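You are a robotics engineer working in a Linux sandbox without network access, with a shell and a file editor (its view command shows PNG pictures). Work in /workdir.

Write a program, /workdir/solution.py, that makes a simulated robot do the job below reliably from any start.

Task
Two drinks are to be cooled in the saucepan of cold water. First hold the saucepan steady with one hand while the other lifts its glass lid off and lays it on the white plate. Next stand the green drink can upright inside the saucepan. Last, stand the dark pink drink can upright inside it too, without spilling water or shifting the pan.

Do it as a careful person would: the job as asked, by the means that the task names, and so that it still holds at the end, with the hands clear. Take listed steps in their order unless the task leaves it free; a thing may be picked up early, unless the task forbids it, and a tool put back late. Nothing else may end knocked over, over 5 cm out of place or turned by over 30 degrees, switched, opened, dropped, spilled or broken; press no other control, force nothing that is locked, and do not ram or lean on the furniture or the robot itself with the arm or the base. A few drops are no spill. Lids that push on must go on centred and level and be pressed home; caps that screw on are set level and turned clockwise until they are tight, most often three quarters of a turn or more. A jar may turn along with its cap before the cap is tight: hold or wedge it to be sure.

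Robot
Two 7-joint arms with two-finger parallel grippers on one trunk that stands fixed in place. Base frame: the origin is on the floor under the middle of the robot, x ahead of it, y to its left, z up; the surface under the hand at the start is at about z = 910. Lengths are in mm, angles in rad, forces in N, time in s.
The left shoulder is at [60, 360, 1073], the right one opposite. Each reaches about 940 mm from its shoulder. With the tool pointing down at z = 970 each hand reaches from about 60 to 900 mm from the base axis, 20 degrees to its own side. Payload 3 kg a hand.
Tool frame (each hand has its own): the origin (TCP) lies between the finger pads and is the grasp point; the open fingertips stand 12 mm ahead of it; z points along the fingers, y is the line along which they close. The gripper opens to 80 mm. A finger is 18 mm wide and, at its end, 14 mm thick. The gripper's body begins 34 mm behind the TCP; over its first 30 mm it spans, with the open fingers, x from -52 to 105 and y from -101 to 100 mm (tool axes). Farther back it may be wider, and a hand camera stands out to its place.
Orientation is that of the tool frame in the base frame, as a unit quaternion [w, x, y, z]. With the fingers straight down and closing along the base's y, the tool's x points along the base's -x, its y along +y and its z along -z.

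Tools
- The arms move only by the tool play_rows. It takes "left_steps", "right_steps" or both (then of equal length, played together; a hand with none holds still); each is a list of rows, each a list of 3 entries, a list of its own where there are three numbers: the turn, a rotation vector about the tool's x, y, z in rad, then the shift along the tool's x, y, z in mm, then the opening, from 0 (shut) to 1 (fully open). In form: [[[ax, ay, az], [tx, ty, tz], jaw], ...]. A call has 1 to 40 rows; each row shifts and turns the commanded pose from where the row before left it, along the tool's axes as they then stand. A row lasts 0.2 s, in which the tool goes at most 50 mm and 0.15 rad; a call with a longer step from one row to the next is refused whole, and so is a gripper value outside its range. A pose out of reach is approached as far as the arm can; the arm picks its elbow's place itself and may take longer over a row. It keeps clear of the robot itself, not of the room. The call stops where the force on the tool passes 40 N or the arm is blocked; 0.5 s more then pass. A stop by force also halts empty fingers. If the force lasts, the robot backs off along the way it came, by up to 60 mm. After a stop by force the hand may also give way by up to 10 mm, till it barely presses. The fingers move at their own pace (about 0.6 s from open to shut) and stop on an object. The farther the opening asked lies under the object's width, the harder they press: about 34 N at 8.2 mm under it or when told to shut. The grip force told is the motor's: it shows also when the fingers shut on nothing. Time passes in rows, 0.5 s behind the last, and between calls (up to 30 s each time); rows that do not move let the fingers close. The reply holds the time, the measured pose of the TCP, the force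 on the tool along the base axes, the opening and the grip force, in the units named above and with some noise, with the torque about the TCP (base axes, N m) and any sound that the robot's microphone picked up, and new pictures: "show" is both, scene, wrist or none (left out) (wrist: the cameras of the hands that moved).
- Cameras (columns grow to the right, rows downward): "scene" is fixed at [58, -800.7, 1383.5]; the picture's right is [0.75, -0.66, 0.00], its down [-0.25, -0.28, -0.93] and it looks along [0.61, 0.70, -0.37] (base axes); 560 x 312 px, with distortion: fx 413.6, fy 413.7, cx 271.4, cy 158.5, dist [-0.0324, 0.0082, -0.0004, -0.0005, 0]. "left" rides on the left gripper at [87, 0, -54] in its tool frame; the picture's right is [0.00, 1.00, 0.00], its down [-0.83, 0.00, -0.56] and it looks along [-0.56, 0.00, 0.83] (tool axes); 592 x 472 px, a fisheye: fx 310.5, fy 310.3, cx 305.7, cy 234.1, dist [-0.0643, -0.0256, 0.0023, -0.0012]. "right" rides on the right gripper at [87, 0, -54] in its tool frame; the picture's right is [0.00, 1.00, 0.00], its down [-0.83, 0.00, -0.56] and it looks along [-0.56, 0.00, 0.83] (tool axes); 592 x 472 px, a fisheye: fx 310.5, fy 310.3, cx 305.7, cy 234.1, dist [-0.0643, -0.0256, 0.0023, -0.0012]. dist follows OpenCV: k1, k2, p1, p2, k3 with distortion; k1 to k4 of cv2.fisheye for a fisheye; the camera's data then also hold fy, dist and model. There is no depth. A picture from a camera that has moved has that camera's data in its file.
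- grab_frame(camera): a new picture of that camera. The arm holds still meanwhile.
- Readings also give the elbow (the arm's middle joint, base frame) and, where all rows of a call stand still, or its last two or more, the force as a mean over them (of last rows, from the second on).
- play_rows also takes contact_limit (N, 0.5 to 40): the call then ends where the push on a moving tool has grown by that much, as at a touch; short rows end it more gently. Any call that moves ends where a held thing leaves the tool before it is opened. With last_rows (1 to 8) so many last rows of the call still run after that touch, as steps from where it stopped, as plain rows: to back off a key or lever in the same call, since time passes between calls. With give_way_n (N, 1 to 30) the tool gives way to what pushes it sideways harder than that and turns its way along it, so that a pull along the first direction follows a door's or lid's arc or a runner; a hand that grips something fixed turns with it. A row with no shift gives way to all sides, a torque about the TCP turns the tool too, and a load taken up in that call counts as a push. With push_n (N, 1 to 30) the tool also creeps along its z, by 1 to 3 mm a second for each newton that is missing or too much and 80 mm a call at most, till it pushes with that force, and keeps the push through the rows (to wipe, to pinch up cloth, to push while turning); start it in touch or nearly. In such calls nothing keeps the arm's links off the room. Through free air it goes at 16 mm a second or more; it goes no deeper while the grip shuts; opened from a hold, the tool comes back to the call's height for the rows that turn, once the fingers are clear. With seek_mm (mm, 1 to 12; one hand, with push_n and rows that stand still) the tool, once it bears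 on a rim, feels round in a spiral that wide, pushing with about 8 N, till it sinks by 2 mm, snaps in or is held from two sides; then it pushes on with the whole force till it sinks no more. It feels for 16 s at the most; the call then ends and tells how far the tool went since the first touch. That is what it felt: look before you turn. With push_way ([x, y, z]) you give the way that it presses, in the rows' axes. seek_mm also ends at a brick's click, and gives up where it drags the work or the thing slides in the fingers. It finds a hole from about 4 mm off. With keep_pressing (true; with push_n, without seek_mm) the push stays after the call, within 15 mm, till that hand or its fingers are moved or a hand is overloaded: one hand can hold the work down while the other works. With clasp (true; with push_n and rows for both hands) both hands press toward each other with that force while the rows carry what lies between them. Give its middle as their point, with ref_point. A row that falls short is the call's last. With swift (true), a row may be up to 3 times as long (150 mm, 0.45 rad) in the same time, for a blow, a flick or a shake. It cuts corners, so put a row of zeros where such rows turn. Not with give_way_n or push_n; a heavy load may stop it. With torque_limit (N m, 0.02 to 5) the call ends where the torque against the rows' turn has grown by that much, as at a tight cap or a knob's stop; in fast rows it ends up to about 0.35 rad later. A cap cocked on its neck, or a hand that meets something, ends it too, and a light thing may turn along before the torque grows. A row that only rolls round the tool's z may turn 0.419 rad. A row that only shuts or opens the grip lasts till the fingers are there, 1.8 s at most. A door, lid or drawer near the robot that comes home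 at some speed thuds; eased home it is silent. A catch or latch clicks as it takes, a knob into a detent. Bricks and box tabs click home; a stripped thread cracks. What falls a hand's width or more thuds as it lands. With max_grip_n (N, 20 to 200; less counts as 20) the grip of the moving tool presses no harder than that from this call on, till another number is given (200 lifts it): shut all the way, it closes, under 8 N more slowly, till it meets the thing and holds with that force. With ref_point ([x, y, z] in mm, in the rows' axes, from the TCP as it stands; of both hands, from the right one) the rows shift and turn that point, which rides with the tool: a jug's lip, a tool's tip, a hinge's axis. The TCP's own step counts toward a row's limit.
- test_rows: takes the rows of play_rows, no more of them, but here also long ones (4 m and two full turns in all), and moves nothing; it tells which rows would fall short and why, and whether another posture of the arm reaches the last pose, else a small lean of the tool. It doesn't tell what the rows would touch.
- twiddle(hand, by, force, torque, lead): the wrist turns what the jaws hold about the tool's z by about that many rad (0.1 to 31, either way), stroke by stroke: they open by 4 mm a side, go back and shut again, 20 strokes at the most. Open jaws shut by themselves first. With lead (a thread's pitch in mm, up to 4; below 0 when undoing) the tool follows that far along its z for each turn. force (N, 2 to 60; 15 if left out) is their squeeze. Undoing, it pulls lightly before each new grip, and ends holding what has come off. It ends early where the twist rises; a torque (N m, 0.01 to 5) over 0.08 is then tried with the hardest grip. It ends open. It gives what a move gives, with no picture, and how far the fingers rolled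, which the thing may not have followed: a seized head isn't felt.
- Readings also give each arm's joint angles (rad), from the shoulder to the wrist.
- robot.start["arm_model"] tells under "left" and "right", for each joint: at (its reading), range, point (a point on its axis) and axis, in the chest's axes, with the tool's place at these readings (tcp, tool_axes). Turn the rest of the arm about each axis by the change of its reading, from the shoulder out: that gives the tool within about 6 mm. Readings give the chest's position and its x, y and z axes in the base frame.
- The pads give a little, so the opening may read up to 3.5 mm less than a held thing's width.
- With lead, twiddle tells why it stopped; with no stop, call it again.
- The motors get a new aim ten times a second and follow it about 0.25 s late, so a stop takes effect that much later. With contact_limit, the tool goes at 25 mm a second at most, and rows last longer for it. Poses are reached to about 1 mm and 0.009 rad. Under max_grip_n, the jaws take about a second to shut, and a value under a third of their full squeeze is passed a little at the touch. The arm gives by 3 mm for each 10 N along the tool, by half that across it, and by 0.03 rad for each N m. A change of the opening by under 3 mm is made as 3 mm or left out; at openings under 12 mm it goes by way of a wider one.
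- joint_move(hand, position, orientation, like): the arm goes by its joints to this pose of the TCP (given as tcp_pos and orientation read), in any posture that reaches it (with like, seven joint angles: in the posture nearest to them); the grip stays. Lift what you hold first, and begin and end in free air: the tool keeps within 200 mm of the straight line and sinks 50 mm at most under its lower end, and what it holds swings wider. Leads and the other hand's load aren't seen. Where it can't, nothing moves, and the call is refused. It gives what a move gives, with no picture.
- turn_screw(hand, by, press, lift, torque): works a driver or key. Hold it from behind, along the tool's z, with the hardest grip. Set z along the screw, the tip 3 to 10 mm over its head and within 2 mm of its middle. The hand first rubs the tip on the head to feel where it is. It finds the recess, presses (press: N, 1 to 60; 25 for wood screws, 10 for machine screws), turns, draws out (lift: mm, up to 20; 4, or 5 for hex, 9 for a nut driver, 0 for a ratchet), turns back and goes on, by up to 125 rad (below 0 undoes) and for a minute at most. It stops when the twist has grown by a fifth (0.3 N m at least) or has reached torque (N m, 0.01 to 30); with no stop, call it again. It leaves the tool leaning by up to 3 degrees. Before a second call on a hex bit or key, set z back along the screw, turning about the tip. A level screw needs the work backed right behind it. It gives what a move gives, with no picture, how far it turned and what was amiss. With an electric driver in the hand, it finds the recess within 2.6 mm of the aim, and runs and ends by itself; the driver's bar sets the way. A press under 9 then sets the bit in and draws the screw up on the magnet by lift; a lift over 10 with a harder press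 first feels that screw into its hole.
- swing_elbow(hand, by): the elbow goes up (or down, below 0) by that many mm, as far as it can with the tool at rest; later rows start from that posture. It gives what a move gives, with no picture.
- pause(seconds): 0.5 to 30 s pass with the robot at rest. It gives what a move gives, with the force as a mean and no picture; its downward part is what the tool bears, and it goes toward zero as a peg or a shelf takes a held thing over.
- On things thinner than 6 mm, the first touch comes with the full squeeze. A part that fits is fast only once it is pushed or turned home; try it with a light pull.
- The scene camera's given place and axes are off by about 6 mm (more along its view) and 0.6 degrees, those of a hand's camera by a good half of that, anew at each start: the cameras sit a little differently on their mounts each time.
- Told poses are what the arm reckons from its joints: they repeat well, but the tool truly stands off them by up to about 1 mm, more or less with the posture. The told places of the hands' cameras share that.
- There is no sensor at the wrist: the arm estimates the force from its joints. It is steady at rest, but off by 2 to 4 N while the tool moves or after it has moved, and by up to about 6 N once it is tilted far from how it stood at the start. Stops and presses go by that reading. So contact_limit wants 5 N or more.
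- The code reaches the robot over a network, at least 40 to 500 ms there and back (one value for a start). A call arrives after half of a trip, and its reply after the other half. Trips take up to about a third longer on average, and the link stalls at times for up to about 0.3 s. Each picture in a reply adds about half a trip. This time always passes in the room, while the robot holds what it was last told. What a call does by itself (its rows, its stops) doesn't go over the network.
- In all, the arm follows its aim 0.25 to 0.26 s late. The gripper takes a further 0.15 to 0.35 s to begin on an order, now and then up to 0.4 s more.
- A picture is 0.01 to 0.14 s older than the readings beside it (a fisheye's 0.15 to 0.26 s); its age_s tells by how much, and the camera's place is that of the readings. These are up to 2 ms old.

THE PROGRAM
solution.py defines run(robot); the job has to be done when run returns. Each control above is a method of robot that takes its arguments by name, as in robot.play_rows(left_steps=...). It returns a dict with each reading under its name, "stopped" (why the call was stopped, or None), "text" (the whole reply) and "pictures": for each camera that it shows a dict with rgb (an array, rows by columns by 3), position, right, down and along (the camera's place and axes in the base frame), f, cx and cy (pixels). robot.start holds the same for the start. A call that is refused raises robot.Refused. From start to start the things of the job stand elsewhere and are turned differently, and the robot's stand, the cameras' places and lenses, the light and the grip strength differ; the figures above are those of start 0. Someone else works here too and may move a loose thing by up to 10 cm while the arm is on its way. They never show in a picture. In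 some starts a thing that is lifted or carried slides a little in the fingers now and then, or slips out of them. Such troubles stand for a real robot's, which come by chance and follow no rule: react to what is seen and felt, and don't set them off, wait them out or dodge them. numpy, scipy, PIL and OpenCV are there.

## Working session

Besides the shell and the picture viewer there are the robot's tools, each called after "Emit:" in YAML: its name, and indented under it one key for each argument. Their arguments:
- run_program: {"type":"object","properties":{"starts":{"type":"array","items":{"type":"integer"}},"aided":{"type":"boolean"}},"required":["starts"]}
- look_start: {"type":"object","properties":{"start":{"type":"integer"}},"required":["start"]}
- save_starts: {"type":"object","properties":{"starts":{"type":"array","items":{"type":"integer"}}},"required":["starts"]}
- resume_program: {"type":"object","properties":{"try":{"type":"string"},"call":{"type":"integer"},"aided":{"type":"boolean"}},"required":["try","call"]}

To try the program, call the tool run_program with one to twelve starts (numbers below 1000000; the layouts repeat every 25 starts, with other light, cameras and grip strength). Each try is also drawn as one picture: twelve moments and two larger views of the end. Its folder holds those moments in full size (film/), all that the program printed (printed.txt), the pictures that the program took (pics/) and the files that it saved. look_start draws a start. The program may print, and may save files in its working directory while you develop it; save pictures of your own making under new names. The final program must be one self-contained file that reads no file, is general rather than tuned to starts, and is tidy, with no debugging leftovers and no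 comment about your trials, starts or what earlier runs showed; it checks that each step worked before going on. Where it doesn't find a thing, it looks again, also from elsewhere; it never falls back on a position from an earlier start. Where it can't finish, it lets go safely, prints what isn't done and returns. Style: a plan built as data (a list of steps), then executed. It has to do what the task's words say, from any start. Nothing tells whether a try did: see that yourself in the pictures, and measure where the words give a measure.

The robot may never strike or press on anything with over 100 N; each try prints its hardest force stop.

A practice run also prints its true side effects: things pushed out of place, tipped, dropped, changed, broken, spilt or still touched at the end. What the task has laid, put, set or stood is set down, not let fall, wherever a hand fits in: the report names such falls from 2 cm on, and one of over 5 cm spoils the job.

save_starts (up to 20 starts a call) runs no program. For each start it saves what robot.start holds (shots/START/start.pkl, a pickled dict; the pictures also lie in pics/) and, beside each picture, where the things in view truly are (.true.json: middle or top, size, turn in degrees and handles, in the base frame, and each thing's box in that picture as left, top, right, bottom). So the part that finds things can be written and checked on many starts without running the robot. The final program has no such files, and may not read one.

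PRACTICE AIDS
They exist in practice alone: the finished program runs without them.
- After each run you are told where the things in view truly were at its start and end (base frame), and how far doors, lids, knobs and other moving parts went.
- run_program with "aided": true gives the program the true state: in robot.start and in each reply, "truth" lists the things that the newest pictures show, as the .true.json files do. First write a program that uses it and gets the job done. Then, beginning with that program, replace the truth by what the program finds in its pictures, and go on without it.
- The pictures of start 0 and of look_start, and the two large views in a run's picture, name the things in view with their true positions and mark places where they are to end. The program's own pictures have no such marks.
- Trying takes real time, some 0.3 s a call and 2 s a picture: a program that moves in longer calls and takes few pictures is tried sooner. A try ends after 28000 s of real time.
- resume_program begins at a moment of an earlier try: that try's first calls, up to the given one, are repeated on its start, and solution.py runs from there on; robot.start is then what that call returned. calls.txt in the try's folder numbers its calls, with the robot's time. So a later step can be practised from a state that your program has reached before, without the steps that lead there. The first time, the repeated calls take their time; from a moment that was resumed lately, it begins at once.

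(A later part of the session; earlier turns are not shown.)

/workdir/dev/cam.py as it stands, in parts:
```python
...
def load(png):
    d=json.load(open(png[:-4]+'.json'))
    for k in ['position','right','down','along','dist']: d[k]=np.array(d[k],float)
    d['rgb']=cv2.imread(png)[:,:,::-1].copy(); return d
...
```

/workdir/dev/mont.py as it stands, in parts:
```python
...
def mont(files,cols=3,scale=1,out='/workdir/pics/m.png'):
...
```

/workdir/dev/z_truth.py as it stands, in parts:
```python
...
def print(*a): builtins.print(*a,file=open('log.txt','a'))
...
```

```bash
cd /workdir && cat src/c_world.py src/d_plan.py
```

```text
# ---------------------------------------------------------------- what is known of the room

@dataclass
class Thing:
    foot: np.ndarray  # the middle of its underside
    yaw: float = 0.0  # where the pan's handle, or the top of a lying can, points
    lying: bool = False


def drums_of(name, thing):
    """Upright cylinders (x, y, radius, bottom, top) that enclose a thing."""
    if thing.lying:
        parts = [(along, 34, 0, 2 * CAN_RADIUS) for along in (-45, -15, 15, 45)]
    elif name == "pan":
        parts = [(0, PAN_RADIUS, 0, PAN_HEIGHT)]
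        parts += [(along, 13, HANDLE_HEIGHT - 7, HANDLE_HEIGHT + 7 + 0.15 * max(0, along - 200))
                  for along in np.arange(105, HANDLE_END, 20)]
    elif name == "lid":
        parts = [(0, LID_RADIUS, 0, 12), (0, 62, 0, 28), (0, KNOB_RADIUS, 0, KNOB_TOP)]
    elif name == "plate":
        parts = [(0, PLATE_RADIUS, 0, PLATE_HEIGHT)]
    else:
        parts = [(0, CAN_RADIUS, 0, CAN_HEIGHT - 8), (0, CAN_RADIUS - 4, 0, CAN_HEIGHT)]
    z = thing.foot[2]
    return [(*(thing.foot + along * heading(thing.yaw))[:2], radius, z + bottom, z + top)
            for along, radius, bottom, top in parts]


def box_gap(across, above):
    """Signed distance to a solid, from the signed distances to two faces at right angles."""
    return np.hypot(np.maximum(across, 0), np.maximum(above, 0)) + np.minimum(np.maximum(across, above), 0)


class World:
    """The counter's front edge and the things on the counter, as last seen."""

    def __init__(self):
        self.things = {}
        self.inward = None  # level unit vector from the front edge toward the wall
        self.edge = None  # the front edge's distance from the base's origin

    def depth(self, points):
        return points @ self.inward - self.edge

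    def sideways(self, points):
        """How far points lie along the counter beyond the outermost of the things."""
        along = np.cross(UP, self.inward)
        spread = [thing.foot @ along for thing in self.things.values()]
        return np.maximum(points @ along - max(spread), min(spread) - points @ along)

    def room_gap(self, centres, radii):
        """Gap from balls to the counter, the wall, the sill and the counter's unsurveyed ends."""
        depth, z = self.depth(centres), centres[..., 2]
        gaps = [z - COUNTER_Z, WALL_DEPTH - depth, box_gap(SILL_DEPTH - depth, SILL_Z - z),
                box_gap(300 - depth, 270 - self.sideways(centres))]
        return np.minimum.reduce(gaps) - radii

    def thing_gap(self, names, centres, radius=0.0, half_height=0.0):
        """Gap from points, or from upright cylinders round them, to the named things."""
        gap = np.full(centres.shape[:-1], 1e3, np.float32)
        for name in names:
            for x, y, size, bottom, top in np.float32(drums_of(name, self.things[name])):
                across = np.hypot(centres[..., 0] - x, centres[..., 1] - y) - size - radius
                above = np.maximum(centres[..., 2] - top, bottom - centres[..., 2]) - half_height
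                gap = np.minimum(gap, box_gap(across, above))
        return gap

    def others(self, *names):
        return [name for name in self.things if name not in names]

    def arm_gap(self, balls, but=None):
        """The least gap from an arm to the room and to all things but one, for each posture."""
        gaps = np.minimum(self.room_gap(balls, Arm.RADII) - 10,
                          self.thing_gap(self.others(but), balls) - Arm.RADII)
        return gaps.min(-1)

    def supposing(self, name, thing):
        """A copy of this world in which one thing is elsewhere."""
        world = World()
        world.inward, world.edge, world.things = self.inward, self.edge, {**self.things, name: thing}
        return world

    def in_pan(self, name):
        return level_distance(self.things[name].foot, self.things["pan"].foot) < PAN_RADIUS - 20


# ---------------------------------------------------------------- planning

@dataclass
class Motion:
    """One way for a hand to take a thing and, for a transfer, to put it elsewhere."""
    side: str
    cost: float
    poses: dict  # name of a waypoint: (position, axes)
    entry: np.ndarray  # the posture at the "hover" waypoint
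    track: np.ndarray  # postures along the whole motion, the one at the grasp first
    target: int = 0  # which of the offered places it goes to


CARRY = ("raised", "aloft", "via", "above")
MIN_GAP = 5.0


def shortfall(gap, wanted):
    return np.maximum(0, 1 - gap / wanted)


def approach(arm, postures, grasp):
    """The waypoints close before a grasp pose and, in free air, above it."""
    position, axes = grasp
    near, far = position - 70 * axes[..., 2], position - 110 * axes[..., 2]
    hang = position[:, 2] - (arm.balls(postures)[..., 2] - Arm.RADII)[:, Arm.BALLS[:, 0] >= 5].min(1)
    return (near, axes), (at_height(far, np.maximum(FREE_Z + 25 + hang, FREE_Z + 100)), axes)


def select(poses, keep):
    return {name: (position[keep], axes[keep]) for name, (position, axes) in poses.items()}


def within_reach(arm, poses, limit):
    """Indices of the first samples whose waypoints all lie within the arm's length."""
    return np.flatnonzero(np.all([arm.may_reach(pose) for pose in poses.values()], 0))[:limit]


def rate_motions(world, arm, side, name, poses, postures, onward, cost, targets):
    """Follow sampled waypoints from their grasps and return the sound motions, best first."""
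    inward, fine = arm.follow(postures, [poses[key] for key in ("grasp", "near", "hover")], 3)
    outward, reached = arm.follow(postures, [poses[key] for key in ("grasp",) + onward])
    keep = np.flatnonzero(fine & reached)
    track = np.concatenate([inward, outward], 1)[keep]
    balls = arm.balls(track)
    gap = world.arm_gap(balls, but=name).min(1)
    coming = balls[:, :inward.shape[1]]
    palm_gap = (world.thing_gap([name], coming) - Arm.RADII)[..., Arm.BODY].min((1, 2))
    sound = (gap > MIN_GAP) & (palm_gap > 0) & in_free_air(world, coming[:, -1])
    cost = cost[keep] + arm.strain(track) + 3 * shortfall(gap, 25) + shortfall(palm_gap, 6)
    motions = [Motion(side, cost[i], select(poses, keep[i]), inward[keep[i], -1], track[i], targets[keep[i]])
               for i in np.flatnonzero(sound)]
    return sorted(motions, key=lambda motion: motion.cost)


def carried_path(poses):
    """Closely spaced TCP positions (..., m, 3) along the carrying legs of a transfer."""
    corners = [poses[key][0] for key in CARRY]
    return np.concatenate([np.linspace(a, b, 12, axis=-2) for a, b in zip(corners, corners[1:])], -2)


def plan_transfers(world, arm, side, name, places, rng, count=40000):
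    """Ways for one hand to carry the lid or a standing can, upright, to one of some places."""
    grip, radius, height = (LID_GRIP, LID_RADIUS, 30) if name == "lid" else (CAN_GRIP, CAN_RADIUS, CAN_HEIGHT)
    targets = rng.integers(len(places), size=count)
    start = np.tile(world.things[name].foot + grip * UP, (count, 1))
    end = np.asarray(places)[targets] + grip * UP
    lean = np.maximum(0, rng.uniform(-0.15, 1.15, count))
    flipped = rng.random(count) < 0.25
    azimuths = [bearing(point - arm.shoulder) + rng.normal(0, 1, count) * rng.choice([0.15, 0.8], count)
                for point in (start, end)]
    first, last = (tool_axes(azimuth, lean, np.pi * flipped) for azimuth in azimuths)
    short = 4 * np.sin(lean)[:, None] * (name != "lid")  # keeps a leant palm off the can's rim
    start, end = start - short * heading(azimuths[0]), end - short * heading(azimuths[1])

    clear = COUNTER_Z + PAN_HEIGHT + 28 + grip
    extra = rng.choice([0, 0, 45, 90, 150], count)
    detour = rng.choice([0, 0, 1], count) * rng.uniform(-220, 220, count)
    aloft = at_height(start - (rng.choice([0, 110], count) * np.sin(lean))[:, None] * heading(azimuths[0]),
                      clear + extra)
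    above = at_height(end, clear + extra * rng.integers(2, size=count))
    via = at_height((aloft + above) / 2, clear + extra) + detour[:, None] * heading(bearing(end - start) + np.pi / 2)
    poses = {"grasp": (start, first), "raised": (start + 22 * UP, first), "aloft": (aloft, first),
             "via": (via, between((aloft, first), (above, last), 0.5)[1]), "above": (above, last),
             "down": (end, last)}

    cost = 1.2 * lean ** 2 + 0.5 * flipped + extra / 200 + np.abs(detour) / 400
    keep = within_reach(arm, poses, 1500)
    poses, cost, targets = select(poses, keep), cost[keep], targets[keep]
    load = carried_path(poses) + (height / 2 - grip) * UP
    load_gap = np.minimum(world.thing_gap(world.others(name), load, radius, height / 2),
                          WALL_DEPTH - radius - world.depth(load)).min(1)
    cost += 2 * shortfall(load_gap, 25)
    postures, keep = arm.postures_at(poses["grasp"], rng)
    keep &= load_gap > MIN_GAP
    if not keep.any():
        return []
    poses, postures = select(poses, keep), postures[keep]
    poses["near"], poses["hover"] = approach(arm, postures, poses["grasp"])
    poses["off"], poses["away"] = (
        (at_height(position, np.maximum(position[:, 2], z)), axes) for position, axes, z in (
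            (poses["down"][0] - 25 * poses["down"][1][..., 2] + 30 * UP, poses["down"][1], 0),
            (poses["down"][0] - 80 * poses["down"][1][..., 2], poses["down"][1], poses["hover"][0][:, 2])))
    return rate_motions(world, arm, side, name, poses, postures, CARRY + ("down", "off", "away"),
                        cost[keep], targets[keep])


def plan_holds(world, arm, side, rng, count=20000):
    """Ways for one hand to grip the pan's handle, from above or slanted round it."""
    pan = world.things["pan"]
    along = rng.uniform(135, 225, count)
    lean = rng.uniform(-1.0, 1.0, count)
    slant = rng.choice([0, 1, 1], count) * rng.uniform(-1.1, 1.1, count)
    flipped = rng.random(count) < 0.5
    height = HANDLE_HEIGHT + 0.15 * np.maximum(0, along - 200)
    position = pan.foot + along[:, None] * heading(pan.yaw) + height[:, None] * UP
    axes = turned(heading(pan.yaw), slant) @ tool_axes(np.full(count, pan.yaw + np.pi), lean, np.pi * flipped)
    cost = 0.5 * lean ** 2 + 2.0 * np.abs(slant) + np.abs(along - 190) / 100
    poses = {"grasp": (position, axes)}
    keep = within_reach(arm, poses, 3000)
    poses, cost = select(poses, keep), cost[keep]
    postures, keep = arm.postures_at(poses["grasp"], rng)
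    if not keep.any():
        return []
    poses = select(poses, keep)
    poses["near"], poses["hover"] = approach(arm, postures[keep], poses["grasp"])
    return rate_motions(world, arm, side, "pan", poses, postures[keep], (), cost[keep], np.zeros(count, int))


def lid_balls(poses):
    """Balls that enclose the lid all along a transfer."""
    path = np.vstack([carried_path(poses), np.linspace(poses["above"][0], poses["down"][0], 5)])
    centres = path[:, None] + 72 * heading(np.arange(16) * np.pi / 8) + (10 - LID_GRIP) * UP
    return np.float32(centres.reshape(-1, 3)), np.full(16 * len(path), 22.0)


def plan_lid_move(world, arms, rng):
    """The best pair of a hold on the handle and a transfer of the lid that keep apart."""
    place = world.things["plate"].foot + LID_ON_PLATE * UP
    best, best_cost = None, np.inf
    for side in SIDES:
        holder = arms[OTHER[side]]
        transfers = plan_transfers(world, arms[side], side, "lid", [place], rng)
        holds = plan_holds(world, holder, OTHER[side], rng) if transfers else []
        if not holds:
            continue
        held = holder.balls(np.array([hold.track[0] for hold in holds]))
        hold_costs = np.array([hold.cost for hold in holds])
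        for transfer in transfers:
            alive = np.flatnonzero(hold_costs + transfer.cost < best_cost)
            gap = np.full(len(alive), np.inf)
            obstacles = [(balls, Arm.RADII) for balls in arms[side].balls(transfer.track)]
            for balls, radii in obstacles + [lid_balls(transfer.poses)]:
                gap = np.minimum(gap, ball_gap(held[alive], Arm.RADII, balls, radii))
                costs = hold_costs[alive] + transfer.cost + 4 * shortfall(gap, 45)
                keep = (gap > 2 * MIN_GAP) & (costs < best_cost)
                alive, gap, costs = alive[keep], gap[keep], costs[keep]
                if not len(alive):
                    break
            else:
                best, best_cost = (holds[alive[costs.argmin()]], transfer), costs.min()
    return best, best_cost


def plan_either(world, arms, name, places, rng):
    """Transfers by either hand, best first."""
    motions = [motion for side in SIDES for motion in plan_transfers(world, arms[side], side, name, places, rng)]
    return sorted(motions, key=lambda motion: motion.cost)


def plan_can_move(world, arms, name, rng):
    """The best transfer of a can into the pan, across from where the other can is or will go."""
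    floor = world.things["pan"].foot + PAN_FLOOR * UP
    mate = CANS[1 - CANS.index(name)]
    if world.in_pan(mate):
        slot = floor + SLOT_OFFSET * heading(bearing(floor - world.things[mate].foot))
        return next(iter(plan_either(world, arms, name, [slot], rng)), None)
    slots = floor + SLOT_OFFSET * heading(np.arange(12) * np.pi / 6)
    by_slot = {}
    for motion in plan_either(world, arms, name, slots, rng):
        by_slot.setdefault(motion.target, motion)

    def cost_of_both(motion):
        later = world.supposing(name, Thing(slots[motion.target]))
        sequels = plan_either(later, arms, mate, [2 * floor - slots[motion.target]], rng)
        return motion.cost + (sequels[0].cost if sequels else 20)

    return min(list(by_slot.values())[:5], key=cost_of_both, default=None)


def in_free_air(world, balls):
    """Whether an arm is clear of the room and over anything that may stand on the counter."""
    over = box_gap(-60 - world.depth(balls), balls[..., 2] - FREE_Z) - Arm.RADII
    return (over.min(-1) > 0) & (world.arm_gap(balls) > 12)


def plan_route(world, arm, start, goal, other_balls, rng):
    """Postures that lead an arm through free air to a goal, or None."""
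    def gaps(postures):
        balls = arm.balls(postures)
        over = (box_gap(-60 - world.depth(balls), balls[..., 2] - FREE_Z) - Arm.RADII).min(-1)
        return np.minimum.reduce([over + 15, world.arm_gap(balls),
                                  ball_gap(balls, Arm.RADII, other_balls, Arm.RADII) - 5])

    wanted = min(25, gaps(np.array([start, goal])).min() - 3)

    def clear(route):
        return all(gaps(np.linspace(a, b, 3 + int(np.abs(b - a).max() / 0.05))).min() > wanted
                   for a, b in zip(route, route[1:]))

    if clear([start, goal]):
        return [start, goal]
    for spread in np.linspace(0.1, 0.9, 1500):
        shares = np.sort(rng.random(rng.integers(1, 3)))[:, None]
        stops = start + shares * (goal - start) + rng.normal(0, spread, (len(shares), 7))
        stops = np.clip(stops, arm.low + 0.15, arm.high - 0.15)
        if gaps(stops).min() > wanted and clear([start, *stops, goal]):
            return [start, *stops, goal]
    return None


def plan_lookout(world, arm, posture, point, other_balls, rng, count=500):
    """A posture in free air, well clear of some balls, from which the camera sees a point."""
    spot = point + rng.uniform(0, 480, count)[:, None] * heading(rng.uniform(-np.pi, np.pi, count))
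    spot = at_height(spot, COUNTER_Z + rng.uniform(340, 470, count))
    away = level_distance(spot, point)
    outward = bearing(spot - arm.shoulder)
    azimuth = bearing(point - spot + 120 * heading(outward))
    lean = np.clip(np.arctan2(away, 400) - 0.45 + rng.normal(0, 0.1, count), 0, 0.6)
    postures, keep = arm.postures_at((spot, tool_axes(azimuth, lean)), rng)
    balls = arm.balls(postures)
    keep &= in_free_air(world, balls) & (world.arm_gap(balls) > 60) & (spot[:, 0] > arm.shoulder[0] + 100)
    costs = away / 150 + 0.3 * np.abs(postures - posture).max(1) + np.abs(postures[:, 2]) + arm.strain(postures[:, None])
    for index in np.flatnonzero(keep)[np.argsort(costs[keep])]:
        if ball_gap(balls[index], Arm.RADII, other_balls, np.resize(Arm.RADII, len(other_balls))) > 70:
            return postures[index]
    return np.array([-0.6, -0.7, 0.0, 2.2, 0.0, 1.55, -0.6])  # tucked in on its own side
```

```bash
cd /workdir && cat src/f_hands.py src/g_job.py dev/z_truth.py dev/bt.py dev/lib.py dev/cam.py dev/mont.py dev/ed.py
```

```text
# ---------------------------------------------------------------- moving the hands

class Hands:
    """Turns poses into the robot's calls and keeps its newest readings."""

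    ROW_TIME = 0.2

    def __init__(self, robot):
        self.robot = robot
        self.readings = robot.start
        self.opening = {side: JAW_SPAN for side in SIDES}

    def pose(self, side):
        w, x, y, z = self.readings[f"{side}_orientation"]
        return np.array(self.readings[f"{side}_tcp_pos"], float), Rotation.from_quat([x, y, z, w]).as_matrix()

    def posture(self, side):
        return np.array(self.readings[f"{side}_joint angles"], float)

    def width(self, side):
        return self.readings[f"{side}_width"]

    def play(self, side, rows, **options):
        """Play rows, 40 to a call; returns why the robot stopped, or None."""
        for first in range(0, len(rows), 40):
            self.readings = self.robot.play_rows(**{f"{side}_steps": rows[first:first + 40]}, **options)
            if self.readings["stopped"]:
                return self.readings["stopped"]
        return None

    def move(self, side, poses, speed=140.0, **options):
        """Go in straight, eased legs through poses; returns why the robot stopped, or None."""
        rows, start = [], self.pose(side)
        for end in poses:
            turn = np.linalg.norm(turn_between(start[1], end[1]))
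            count = 1 + int(max(np.linalg.norm(end[0] - start[0]) / (speed * self.ROW_TIME), turn / 0.09))
            shares = np.arange(1, count + 1) / count
            last = start
            for share in shares - 0.08 * np.sin(2 * np.pi * shares):
                now = between(start, end, share)
                rows.append([(turn_between(last[1], now[1]) @ last[1]).tolist(),
                             ((now[0] - last[0]) @ last[1]).tolist(), self.opening[side] / JAW_SPAN])
                last = now
            start = end
        return self.play(side, rows, **options)

    def go(self, side, *poses, speed=140.0):
        """Move through poses and make sure that the last one was reached."""
        stopped = self.move(side, poses, speed)
        if stopped or np.linalg.norm(self.pose(side)[0] - poses[-1][0]) > 8:
            raise Trouble(f"the {side} hand did not get there: {stopped or 'it fell short'}")

    def grip(self, side, opening, **options):
        """Open or shut the fingers and return how far apart they end."""
        self.opening[side] = float(min(opening, JAW_SPAN))
        self.play(side, [[[0, 0, 0], [0, 0, 0], self.opening[side] / JAW_SPAN]] * 3, **options)
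        return self.width(side)

    def swing(self, side, arm, route):
        """Move by the joints along a route of postures, in pieces that leave no doubt of the way."""
        for start, end in zip(route, route[1:]):
            for posture in np.linspace(start, end, 2 + int(np.abs(end - start)[:6].max() / 0.9))[1:]:
                position, axes = arm.pose(posture)
                x, y, z, w = Rotation.from_matrix(axes).as_quat().tolist()
                self.readings = self.robot.joint_move(hand=side, position=position.tolist(),
                                                      orientation=[w, x, y, z], like=posture.tolist())
                if self.readings["stopped"]:
                    raise Trouble(f"the {side} arm was stopped: {self.readings['stopped']}")


# ---------------------------------------------------------------- the job

class Job:
    def __init__(self, robot):
        self.robot = robot
        self.hands = Hands(robot)
        self.arms = {side: Arm(side, robot.start) for side in SIDES}
        self.world = World()
        self.rng = np.random.default_rng(0)

    def balls(self, side):
        return self.arms[side].balls(self.hands.posture(side))

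    def travel(self, side, posture):
        route = plan_route(self.world, self.arms[side], self.hands.posture(side), posture,
                           self.balls(OTHER[side]), self.rng)
        if route is None:
            raise Trouble(f"the {side} arm has no free way")
        self.hands.swing(side, self.arms[side], route)

    def watch(self, side, point, avoid=None):
        """Put a hand where its camera looks down on a point, clear of the other arm's track."""
        other = self.balls(OTHER[side])
        if avoid is not None:
            other = np.vstack([other, *self.arms[OTHER[side]].balls(avoid)])
        self.travel(side, plan_lookout(self.world, self.arms[side], self.hands.posture(side), point, other, self.rng))

    def reach(self, motion, name):
        side = motion.side
        planned = self.world.things[name].foot
        self.travel(side, motion.entry)
        self.look("hover " + name)
        shift = self.world.things[name].foot - planned
        if np.linalg.norm(shift) > 10:
            return None
        self.hands.go(side, motion.poses["near"])
        self.look("near " + name, [side])
        shift = self.world.things[name].foot - planned
        if np.linalg.norm(shift) > 10:
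            self.hands.go(side, motion.poses["hover"])
            return None
        self.hands.go(side, motion.poses["grasp"], speed=50)
        self.look("at " + name, [side])
        shift = self.world.things[name].foot - planned
        if np.linalg.norm(shift) > 10:
            self.hands.go(side, motion.poses["near"], motion.poses["hover"])
            return None
        return self.hands.grip(side, 0, max_grip_n=20 if name == "pan" else 45)

    def carry(self, motion, name):
        side, poses = motion.side, motion.poses
        self.hands.go(side, poses["raised"], speed=40)
        self.look("raised " + name)
        self.hands.go(side, poses["aloft"], poses["via"], speed=110)
        self.look("via " + name)
        self.hands.go(side, poses["above"], speed=110)
        self.look("above " + name)
        position, axes = poses["down"]
        self.hands.move(side, [(position + 15 * UP, axes)], 25, contact_limit=7)
        self.look("low " + name, [side])
        self.hands.move(side, [(position - 15 * UP, axes)], 7, contact_limit=6)
        self.hands.grip(side, self.hands.width(side) + 18)
        self.look("put " + name, [side])
        self.hands.go(side, poses["off"], speed=50)
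        self.hands.opening[side] = JAW_SPAN
        self.hands.go(side, poses["away"])
        self.look("away " + name)

    def run(self):
        things = self.world.things
        self.look("start", [])
        self.watch("left", things["plate"].foot)
        self.watch("right", things["pan"].foot)
        self.look("survey")
        while True:
            (hold, transfer), cost = plan_lid_move(self.world, self.arms, self.rng)
            self.watch(transfer.side, things["pan"].foot, hold.track)
            if self.reach(hold, "pan"):
                break
        self.reach(transfer, "lid")
        self.carry(transfer, "lid")
        self.watch(transfer.side, things["plate"].foot, hold.track)
        self.hands.grip(hold.side, JAW_SPAN)
        self.hands.go(hold.side, hold.poses["near"], hold.poses["hover"], speed=80)
        for name in CANS:
            for _ in range(3):
                motion = plan_can_move(self.world, self.arms, name, self.rng)
                self.watch(OTHER[motion.side], things["pan"].foot, motion.track)
                if self.reach(motion, name):
                    self.carry(motion, name)
                    break


def run(robot):
    Job(robot).run()

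import pickle, time, traceback
np.set_printoptions(precision=1,suppress=True,linewidth=200)
_n=[0]
import builtins
def print(*a): builtins.print(*a,file=open('log.txt','a'))
def _look(self,tag,cams=("scene","left","right")):
    r=self.robot.start
    if cams:
        rows={h+'_steps':[[[0,0,0],[0,0,0],self.hands.opening[h]/80]] for h in SIDES if h in cams}
        r=self.hands.readings=self.robot.play_rows(**rows,show='both' if 'scene' in cams else 'wrist')
    pickle.dump(dict(r,tag=tag),open(f'look{_n[0]:02d}.pkl','wb')); _n[0]+=1
    w=self.world; cans=[]; msg=''
    for o in r['truth']:
        if 'foot_top_z' not in o: continue
        f=np.array([*o['centre'][:2],o['foot_top_z'][0]])
        if 'tablet' not in o['name']: msg+=f" {o['name'][-5:]}{f}y{o['yaw']:.0f}t{o['tilt']}"
        if o['name']=='saucepan lid': w.things['lid']=Thing(f)
        if o['name']=='saucepan': y=np.radians(o['yaw']); w.things['pan']=Thing(f-83*heading(y),y)
        if o['name']=='greasy plate': w.things['plate']=Thing(f)
        if o['name']=='drink can': cans.append(f)
        if 'tablet' in o['name'] and w.edge is None:
            w.inward=heading(np.pi/4 if f[1]>200 else 0.); w.edge=f@w.inward-360
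    print('LOOK',_n[0]-1,tag,list(r['pictures']),msg)
    if not cams:
        if w.edge is None: w.inward=heading(0.);w.edge=370
        def green(f):
            g=0
            for p in r['pictures'].values():
                uv=project(p,f+np.random.uniform([-15,-15,15],[15,15,100],(200,3))).astype(int); H,W=p['rgb'].shape[:2]
                px=p['rgb'][uv[:,1].clip(0,H-1),uv[:,0].clip(0,W-1)].astype(float); g+=(px[:,1]-px[:,0]).mean()
            return -g
        cans.sort(key=green)
        for n,f in zip(CANS,cans): w.things[n]=Thing(f)
    elif len(cans)==2:
        d=[[level_distance(w.things[n].foot,f) for f in cans] for n in CANS]
        if min(d[0][1],d[1][0])<min(d[0][0],d[1][1]): cans=cans[::-1]
        for n,f in zip(CANS,cans): w.things[n]=Thing(f)
    elif cans and tag.endswith('can'): w.things[tag.split(' ',1)[1]]=Thing(cans[0])
Job.look=_look
class Log:
    def __init__(s,r): s.r=r; s.start=r.start; s.Refused=r.Refused
    def __getattr__(s,n):
        def f(**k):
            o=getattr(s.r,n)(**k); h=k.get('hand') or ('left' if 'left_steps' in k else 'right')
            if 'show' not in k and 'time_s' in o: print(f"  {o['time_s']} {n} {h}",o[h+'_tcp_pos'],'F',o[h+'_contact_force'],'w',o[h+'_width'],o[h+'_grasp_force'],'oF',o[OTHER[h]+'_contact_force'],('dq %.2f'%np.abs(np.subtract(k['like'],o[h+'_joint angles'])).max()) if 'like' in k else '',(o['stopped'] or '').split('; the commanded')[0],{a:b for a,b in o.items() if a not in s.start and not any(x in a for x in ('allow','mean','stopped'))} or '')
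            return o
        return f
def run(robot):
    j=Job(Log(robot))
    try: j.run()
    except Exception: traceback.print_exc(file=__import__('sys').stdout); j.look('fail'); robot.pause(seconds=2); j.look('fail')
import glob,re
cam=open('/workdir/dev/cam.py').read(); proj=cam[cam.index('def project'):cam.index('def ortho')]
open('/workdir/solution.py','w').write(''.join(open(f).read() for f in sorted(glob.glob('/workdir/src/[a-y]_*.py')))+proj+open('/workdir/dev/z_truth.py').read())
import glob, json, pickle, time, sys
exec(compile(''.join(open(f).read() for f in sorted(glob.glob('/workdir/src/[a-y]_*.py'))),'sol','exec'))
np.set_printoptions(precision=2,suppress=True,linewidth=170)
TAB=[780,730,630,730,730,730,730,780,730,780,730,730,780,830,730,730,580,780,780,630,830,730,780,730,780]
def start_truth(s):
    out={}
    for c in ('scene','left','right'):
        for o in json.load(open(f'/workdir/shots/{s}/pics/000_{c}.true.json'))['things']:
            if 'centre' in o: out[(o['name'],tuple(o['centre']))]=o
    return list(out.values())
def true_world(s):
    import cam
    st=pickle.load(open(f'/workdir/shots/{s}/start.pkl','rb')); w=World(); cans=[]
    for o in start_truth(s):
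        f=np.array([*o['centre'][:2],o.get('foot_top_z',[0])[0]])
        if o['name']=='saucepan lid': w.things['lid']=Thing(f); w.things['pan']=Thing(at_height(f,910),np.radians(o['yaw']))
        if o['name']=='greasy plate': w.things['plate']=Thing(f)
        if o['name']=='drink can':
            g=0
            for p in st['pictures'].values():
                uv=cam.project(p,f+np.random.uniform([-15,-15,15],[15,15,100],(200,3))).astype(int); H,W=p['rgb'].shape[:2]
                px=p['rgb'][uv[:,1].clip(0,H-1),uv[:,0].clip(0,W-1)].astype(float); g+=(px[:,1]-px[:,0]).mean()
            cans.append((g,f))
    w.inward=heading(np.pi/4 if s%25==20 else 0.); w.edge=TAB[s%25]-360
    cans.sort(key=lambda c:-c[0]); w.things['green can']=Thing(cans[0][1]); w.things['pink can']=Thing(cans[1][1])
    return st,w
def descr(m):
    R=m.poses['grasp'][1]
    return f"{m.side[0]} c{m.cost:.1f} lean{np.degrees(np.arccos(-R[2,2])):.0f} sl{np.degrees(np.arcsin(R[2,1])):.0f} cam{R[2,0]:.1f}"+(f" h{m.poses['via'][0][2]:.0f}" if 'via' in m.poses else '')
import numpy as np, cv2, json, pickle
def load(png):
    d=json.load(open(png[:-4]+'.json'))
    for k in ['position','right','down','along','dist']: d[k]=np.array(d[k],float)
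    d['rgb']=cv2.imread(png)[:,:,::-1].copy(); return d
def project(c,P):
    P=np.asarray(P,float)-c['position']
    x,y,z=P@c['right'],P@c['down'],P@c['along']
    k=c['dist']
    if c['model']=='fisheye':
        r=np.hypot(x,y)+1e-9; t=np.arctan2(r,z); t2=t*t
        s=t*(1+t2*(k[0]+t2*(k[1]+t2*(k[2]+t2*k[3]))))/r
        s=np.where(t<1.35,s,1e3)
        u,v=x*s,y*s
    else:
        a,b=x/z,y/z; r2=a*a+b*b; g=1+r2*(k[0]+r2*(k[1]+r2*k[4]))
        u=a*g+2*k[2]*a*b+k[3]*(r2+2*a*a); v=b*g+k[2]*(r2+2*b*b)+2*k[3]*a*b
    return np.stack([c['f']*u+c['cx'],c['fy']*v+c['cy']],-1)
def ortho(c,o,ex,ey,xr,yr,s,grid=20,gamma=0.6):
    xs=np.arange(xr[0],xr[1],1/s); ys=np.arange(yr[1],yr[0],-1/s)
    X,Y=np.meshgrid(xs,ys)
    uv=project(c,np.array(o)+X[...,None]*np.array(ex)+Y[...,None]*np.array(ey)).astype(np.float32)
    im=cv2.remap(c['rgb'][:,:,::-1].copy(),uv[...,0],uv[...,1],cv2.INTER_CUBIC)
    im=((im/255.)**gamma*255).astype(np.uint8)
    ov=im.copy()
    for x in range(int(np.ceil(xr[0]/grid))*grid,xr[1],grid):
        u=int((x-xr[0])*s); cv2.line(ov,(u,0),(u,9999),(0,255,255),1); cv2.putText(im,str(x),(u+1,10),0,0.35,(0,255,0),1); cv2.putText(ov,str(x),(u+1,10),0,0.35,(0,255,0),1)
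    for y in range(int(np.ceil(yr[0]/grid))*grid,yr[1],grid):
        v=int((yr[1]-y)*s); cv2.line(ov,(0,v),(9999,v),(0,255,255),1); cv2.putText(im,str(y),(0,v-1),0,0.35,(0,255,0),1); cv2.putText(ov,str(y),(0,v-1),0,0.35,(0,255,0),1)
    return cv2.addWeighted(im,0.75,ov,0.25,0)
import sys,cv2,numpy as np
def mont(files,cols=3,scale=1,out='/workdir/pics/m.png'):
    ims=[]
    for f in files:
        im=cv2.imread(f) if isinstance(f,str) else f
        im=cv2.resize(im,None,fx=scale,fy=scale,interpolation=cv2.INTER_CUBIC if scale>1 else cv2.INTER_AREA)
        if isinstance(f,str): cv2.putText(im,f.split('/')[-1],(5,15),0,0.5,(0,255,255),1)
        ims.append(im)
    H=max(i.shape[0] for i in ims);W=max(i.shape[1] for i in ims)
    rows=(len(ims)+cols-1)//cols
    c=np.zeros((rows*H,cols*W,3),np.uint8)
    for k,i in enumerate(ims): c[k//cols*H:k//cols*H+i.shape[0],k%cols*W:k%cols*W+i.shape[1]]=i
    cv2.imwrite(out,c)
if __name__=='__main__': mont(sys.argv[3:],int(sys.argv[1]),float(sys.argv[2]))
def sub(f,a,b):
    f='/workdir/src/'+f
    s=open(f).read(); assert s.count(a)==1,(f,a,s.count(a)); open(f,'w').write(s.replace(a,b))
```

```bash
cd /workdir && cat > dev/v1.py <<'E'
import sys,pickle,glob,cv2,numpy as np
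sys.path.insert(0,'dev')
from mont import mont
ims=[]
for s in (1,2,6,20):
    r=pickle.load(open(f'runs/005_start{s}/look01.pkl','rb'))
    print(r['tag'],[k for k in r['pictures']['left']], r['pictures']['left']['age_s'])
    for c in ('scene','left','right'): ims.append(r['pictures'][c]['rgb'][:,:,::-1].copy())
mont(ims,3,1)
for f in sorted(glob.glob('runs/005_start1/look*.pkl')):
    r=pickle.load(open(f,'rb')); print(f[-6:-4],r['tag'],list(r['pictures']),end='; ')
E
python3 dev/v1.py
```

```text
survey ['position', 'right', 'down', 'along', 'f', 'cx', 'cy', 'fy', 'dist', 'model', 'age_s', 'rgb'] 0.215
survey ['position', 'right', 'down', 'along', 'f', 'cx', 'cy', 'fy', 'dist', 'model', 'age_s', 'rgb'] 0.228
survey ['position', 'right', 'down', 'along', 'f', 'cx', 'cy', 'fy', 'dist', 'model', 'age_s', 'rgb'] 0.205
survey ['position', 'right', 'down', 'along', 'f', 'cx', 'cy', 'fy', 'dist', 'model', 'age_s', 'rgb'] 0.231
00 start ['scene', 'right', 'left']; 01 survey ['scene', 'right', 'left']; 02 hover pan ['scene', 'right', 'left']; 03 near pan ['right']; 04 at pan ['right']; 05 hover lid ['scene', 'right', 'left']; 06 near lid ['left']; 07 at lid ['left']; 08 raised lid ['scene', 'right', 'left']; 09 via lid ['scene', 'right', 'left']; 10 above lid ['scene', 'right', 'left']; 11 low lid ['left']; 12 put lid ['left']; 13 away lid ['scene', 'right', 'left']; 14 hover green can ['scene', 'right', 'left']; 15 near green can ['left']; 16 at green can ['left']; 17 raised green can ['scene', 'right', 'left']; 18 via green can ['scene', 'right', 'left']; 19 above green can ['scene', 'right', 'left']; 20 low green can ['left']; 21 put green can ['left']; 22 away green can ['scene', 'right', 'left']; 23 hover pink can ['scene', 'right', 'left']; 24 near pink can ['left']; 25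 at pink can ['left']; 26 raised pink can ['scene', 'right', 'left']; 27 via pink can ['scene', 'right', 'left']; 28 above pink can ['scene', 'right', 'left']; 29 low pink can ['left']; 30 put pink can ['left']; 31 away pink can ['scene', 'right', 'left']; 
```

View /workdir/pics/m.png

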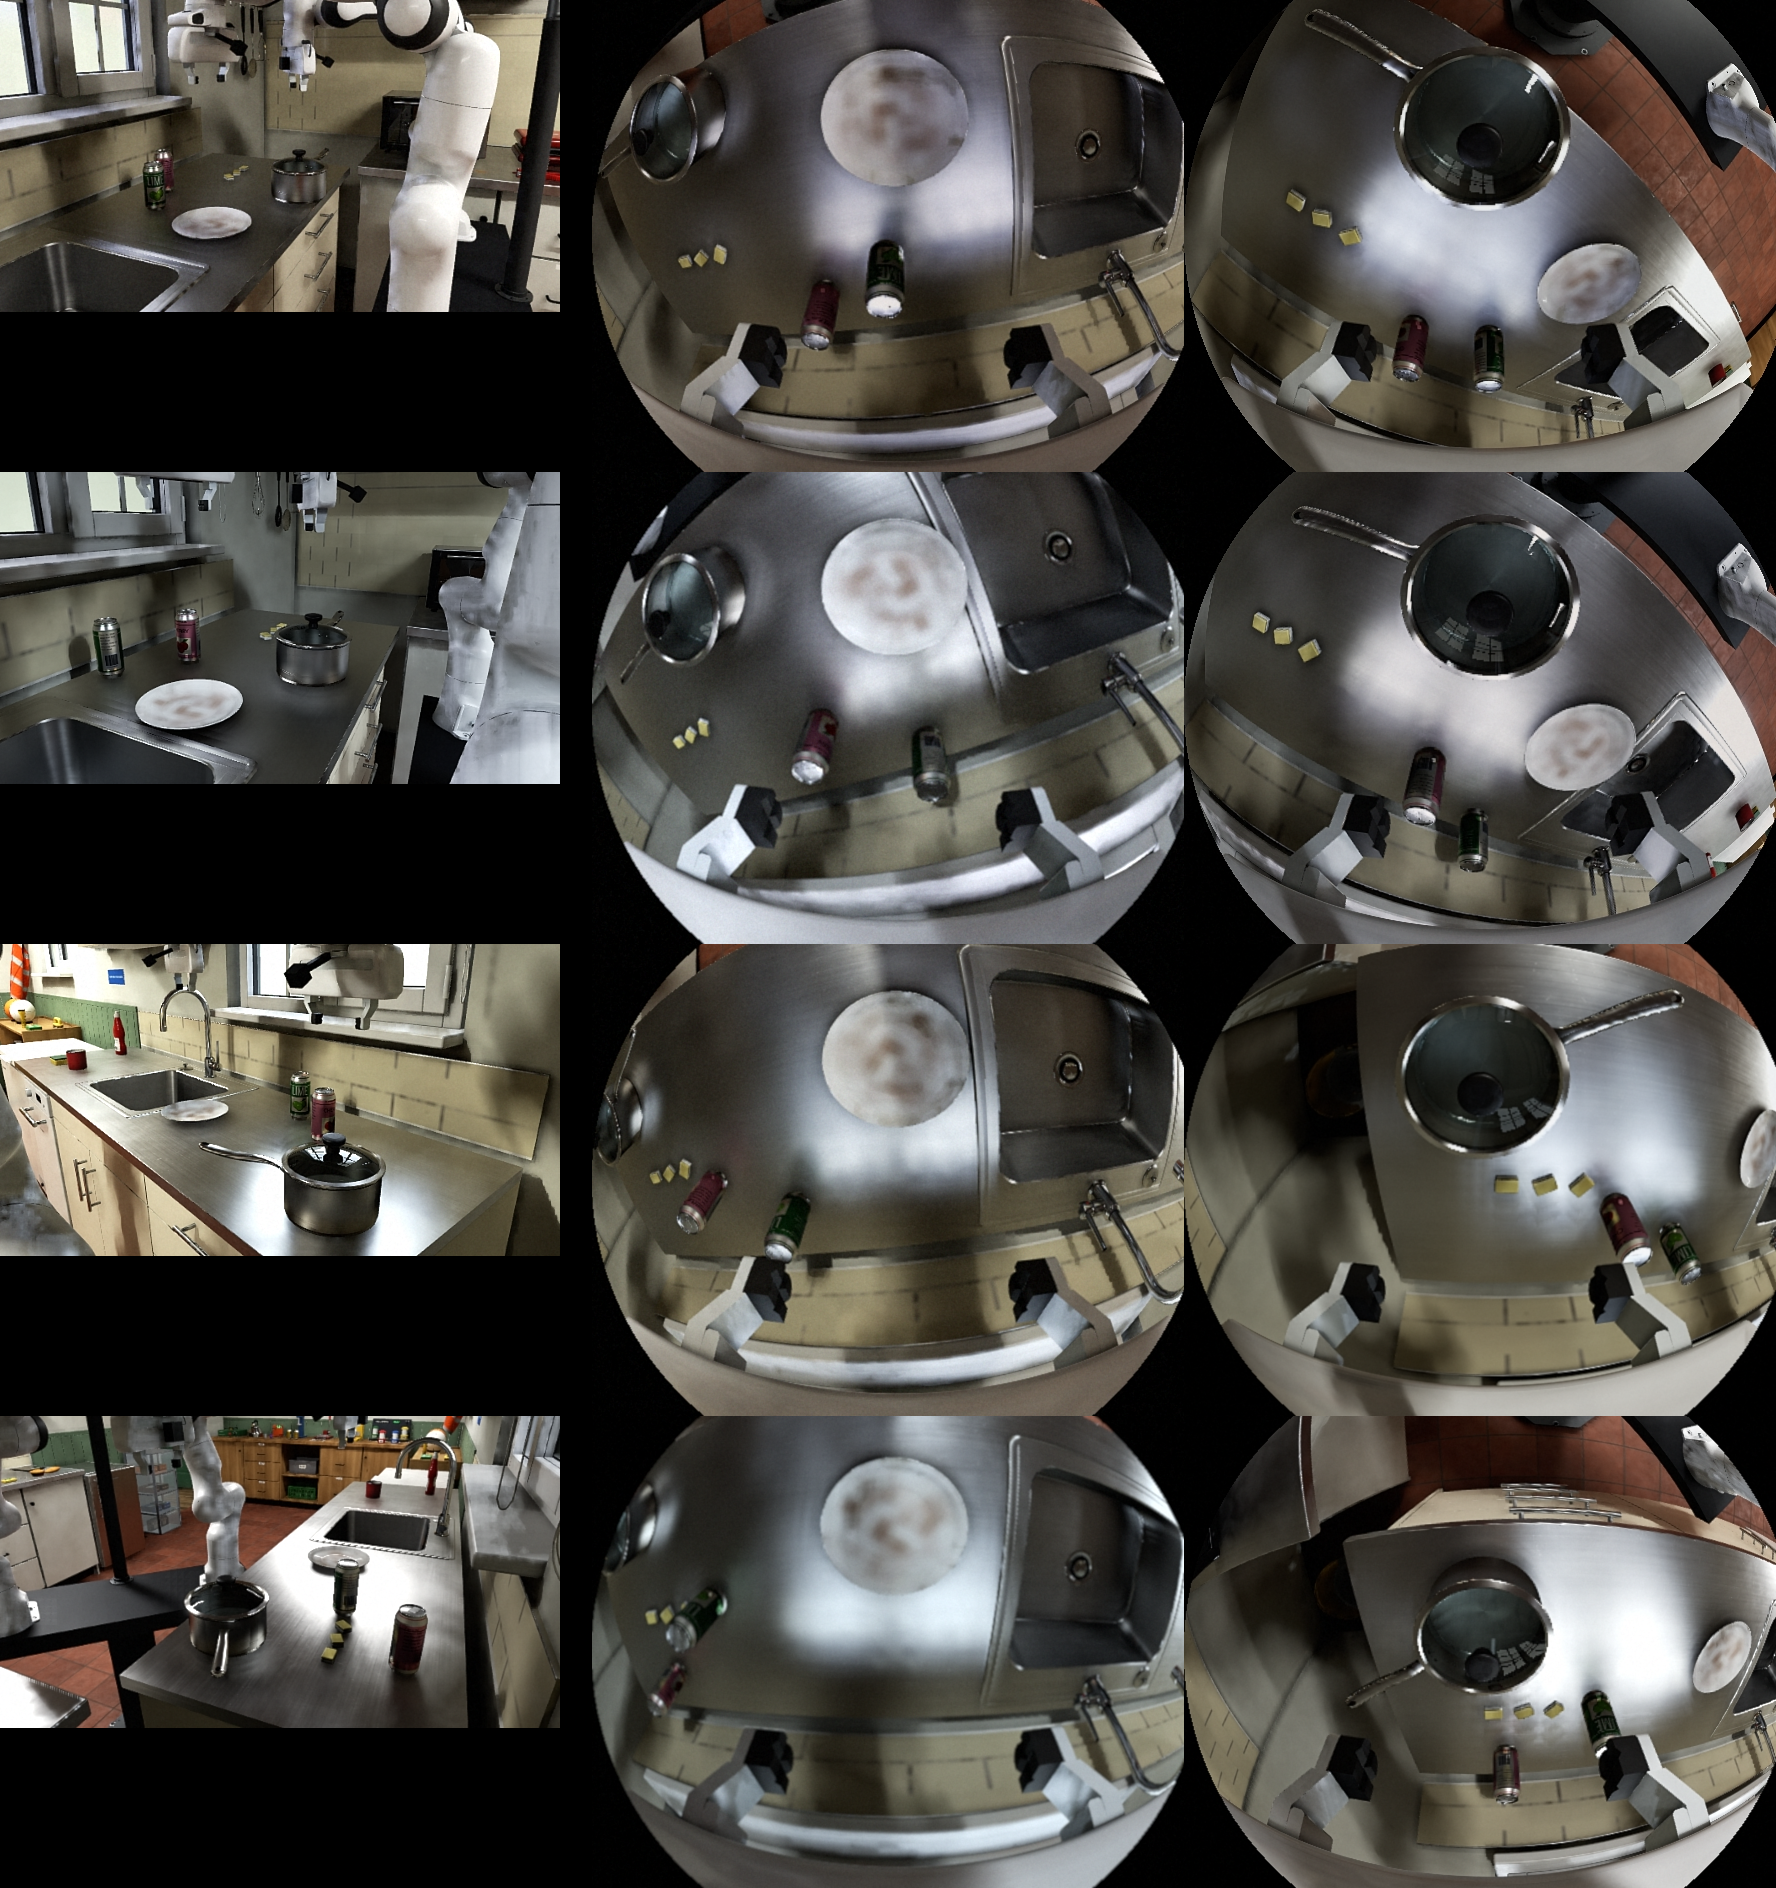

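```bash
cd /workdir && cat > dev/v1.py <<'E'
import sys,pickle,glob,cv2,numpy as np
sys.path.insert(0,'dev')
from mont import mont
ims=[]
for s in (3,7,13,16,20,22):
    r=pickle.load(open(f'shots/{s}/start.pkl','rb'))
    print(s,r['left_tcp_pos'],r['right_tcp_pos'])
    for c in ('left','right'): ims.append(r['pictures'][c]['rgb'][:,:,::-1].copy())
mont(ims,4,0.75)
E
python3 dev/v1.py
```

```text
3 [488.0, 200.1, 1246.9] [560.3, -220.5, 1292.0]
7 [528.5, 111.4, 1226.5] [618.5, -311.2, 1243.1]
13 [533.5, 260.2, 1244.3] [579.6, -258.5, 1254.3]
16 [538.4, 222.7, 1280.1] [471.0, -287.9, 1227.1]
20 [412.0, 530.6, 1214.6] [484.6, 7.2, 1192.6]
22 [517.5, 103.2, 1218.4] [563.2, -317.0, 1259.9]
```

View /workdir/pics/m.png

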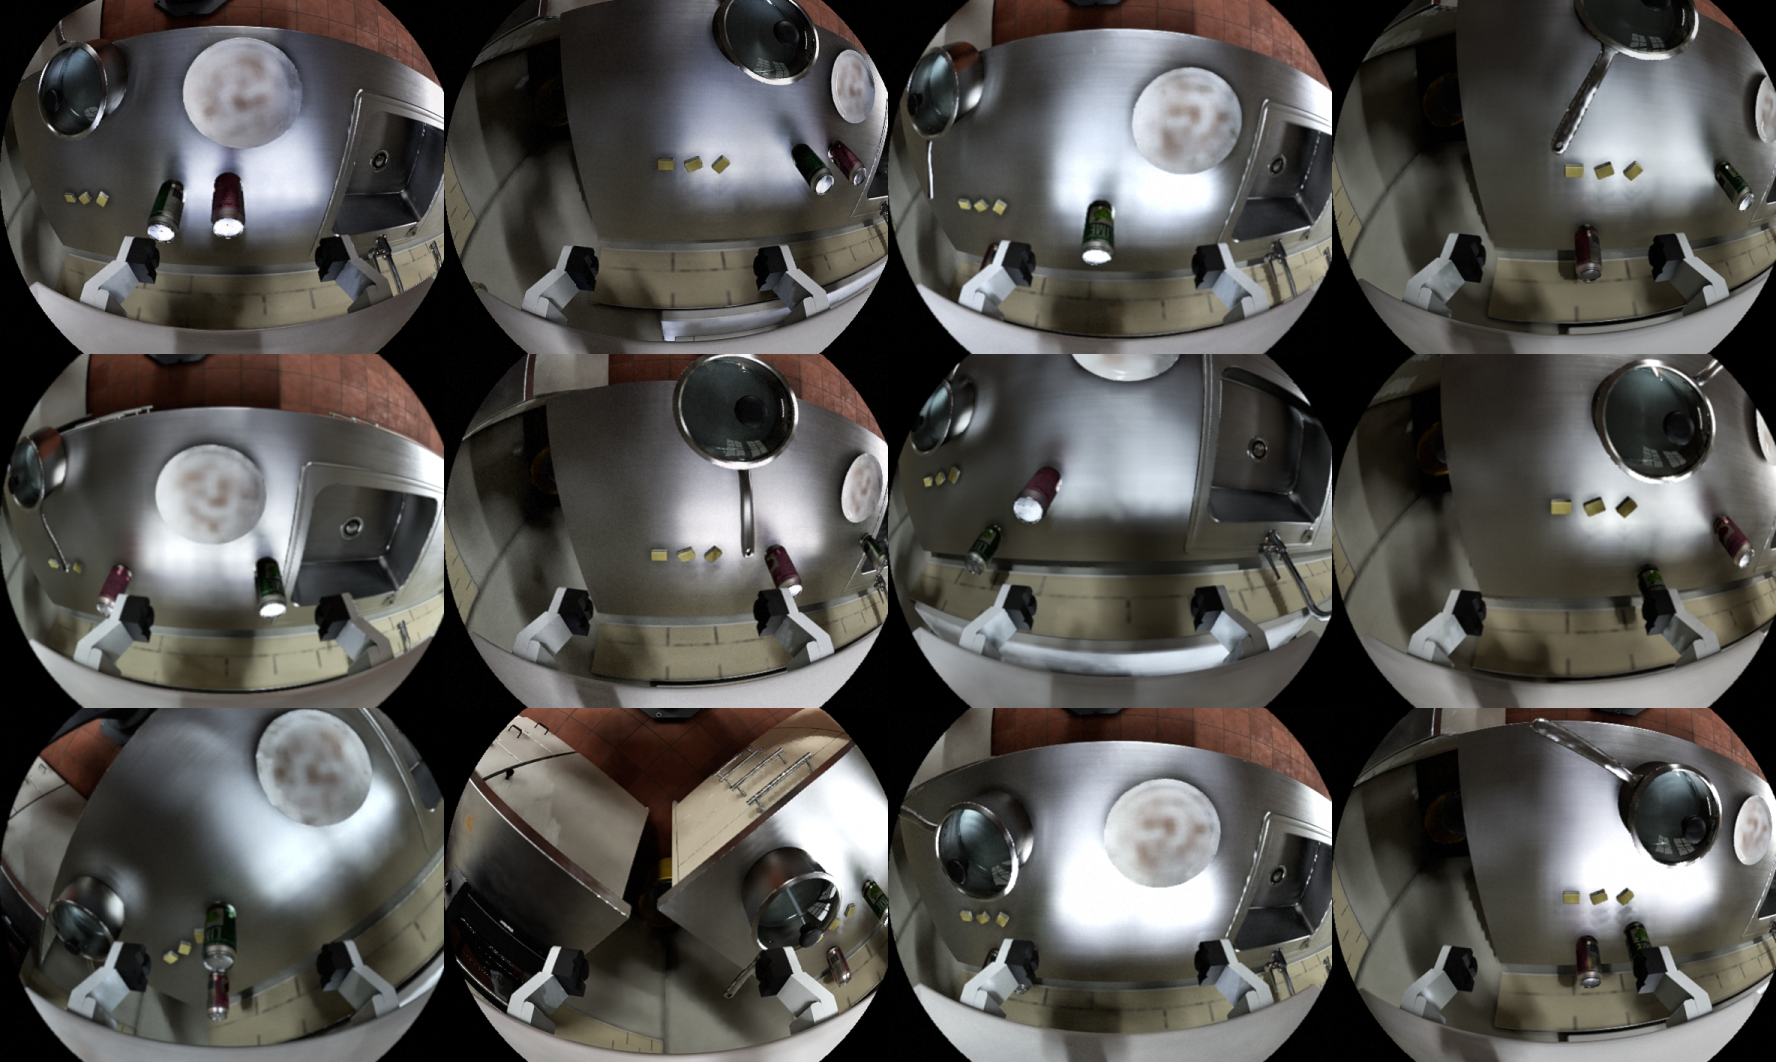

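```bash
cd /workdir && cat > dev/v2.py <<'E'
import sys,pickle,glob,cv2,numpy as np
sys.path.insert(0,'dev')
from mont import mont
import cam
from scipy.spatial.transform import Rotation
r=pickle.load(open('shots/0/start.pkl','rb')); p=r['pictures']['left']
w,x,y,z=r['left_orientation']; R=Rotation.from_quat([x,y,z,w]).as_matrix(); T=np.array(r['left_tcp_pos'])
c=dict(p); c['position']=(np.array(p['position'])-T)@R
for k in ('right','down','along'): c[k]=np.array(p[k])@R
print(c['position'],c['along'],c['down'])
F=pickle.load(open('dev/fing.pkl','rb')); print(type(F), F.keys() if isinstance(F,dict) else len(F))
im=F['left'] if isinstance(F,dict) else F[0]
print(type(im),getattr(im,'shape',None),getattr(im,'dtype',None), np.max(im))
pickle.dump({k:v for k,v in c.items() if k!='rgb'},open('dev/toolcam.pkl','wb'))
E
python3 dev/v2.py
```

```text
[ 85.7   0.1 -54. ] [-5.621e-01 -3.000e-04  8.271e-01] [-0.8271  0.0009 -0.5621]
<class 'dict'> dict_keys(['a', 'b'])Traceback (most recent call last):
  File "/workdir/dev/v2.py", line 12, in <module>
    im=F['left'] if isinstance(F,dict) else F[0]
       ~^^^^^^^^
KeyError: 'left'
```

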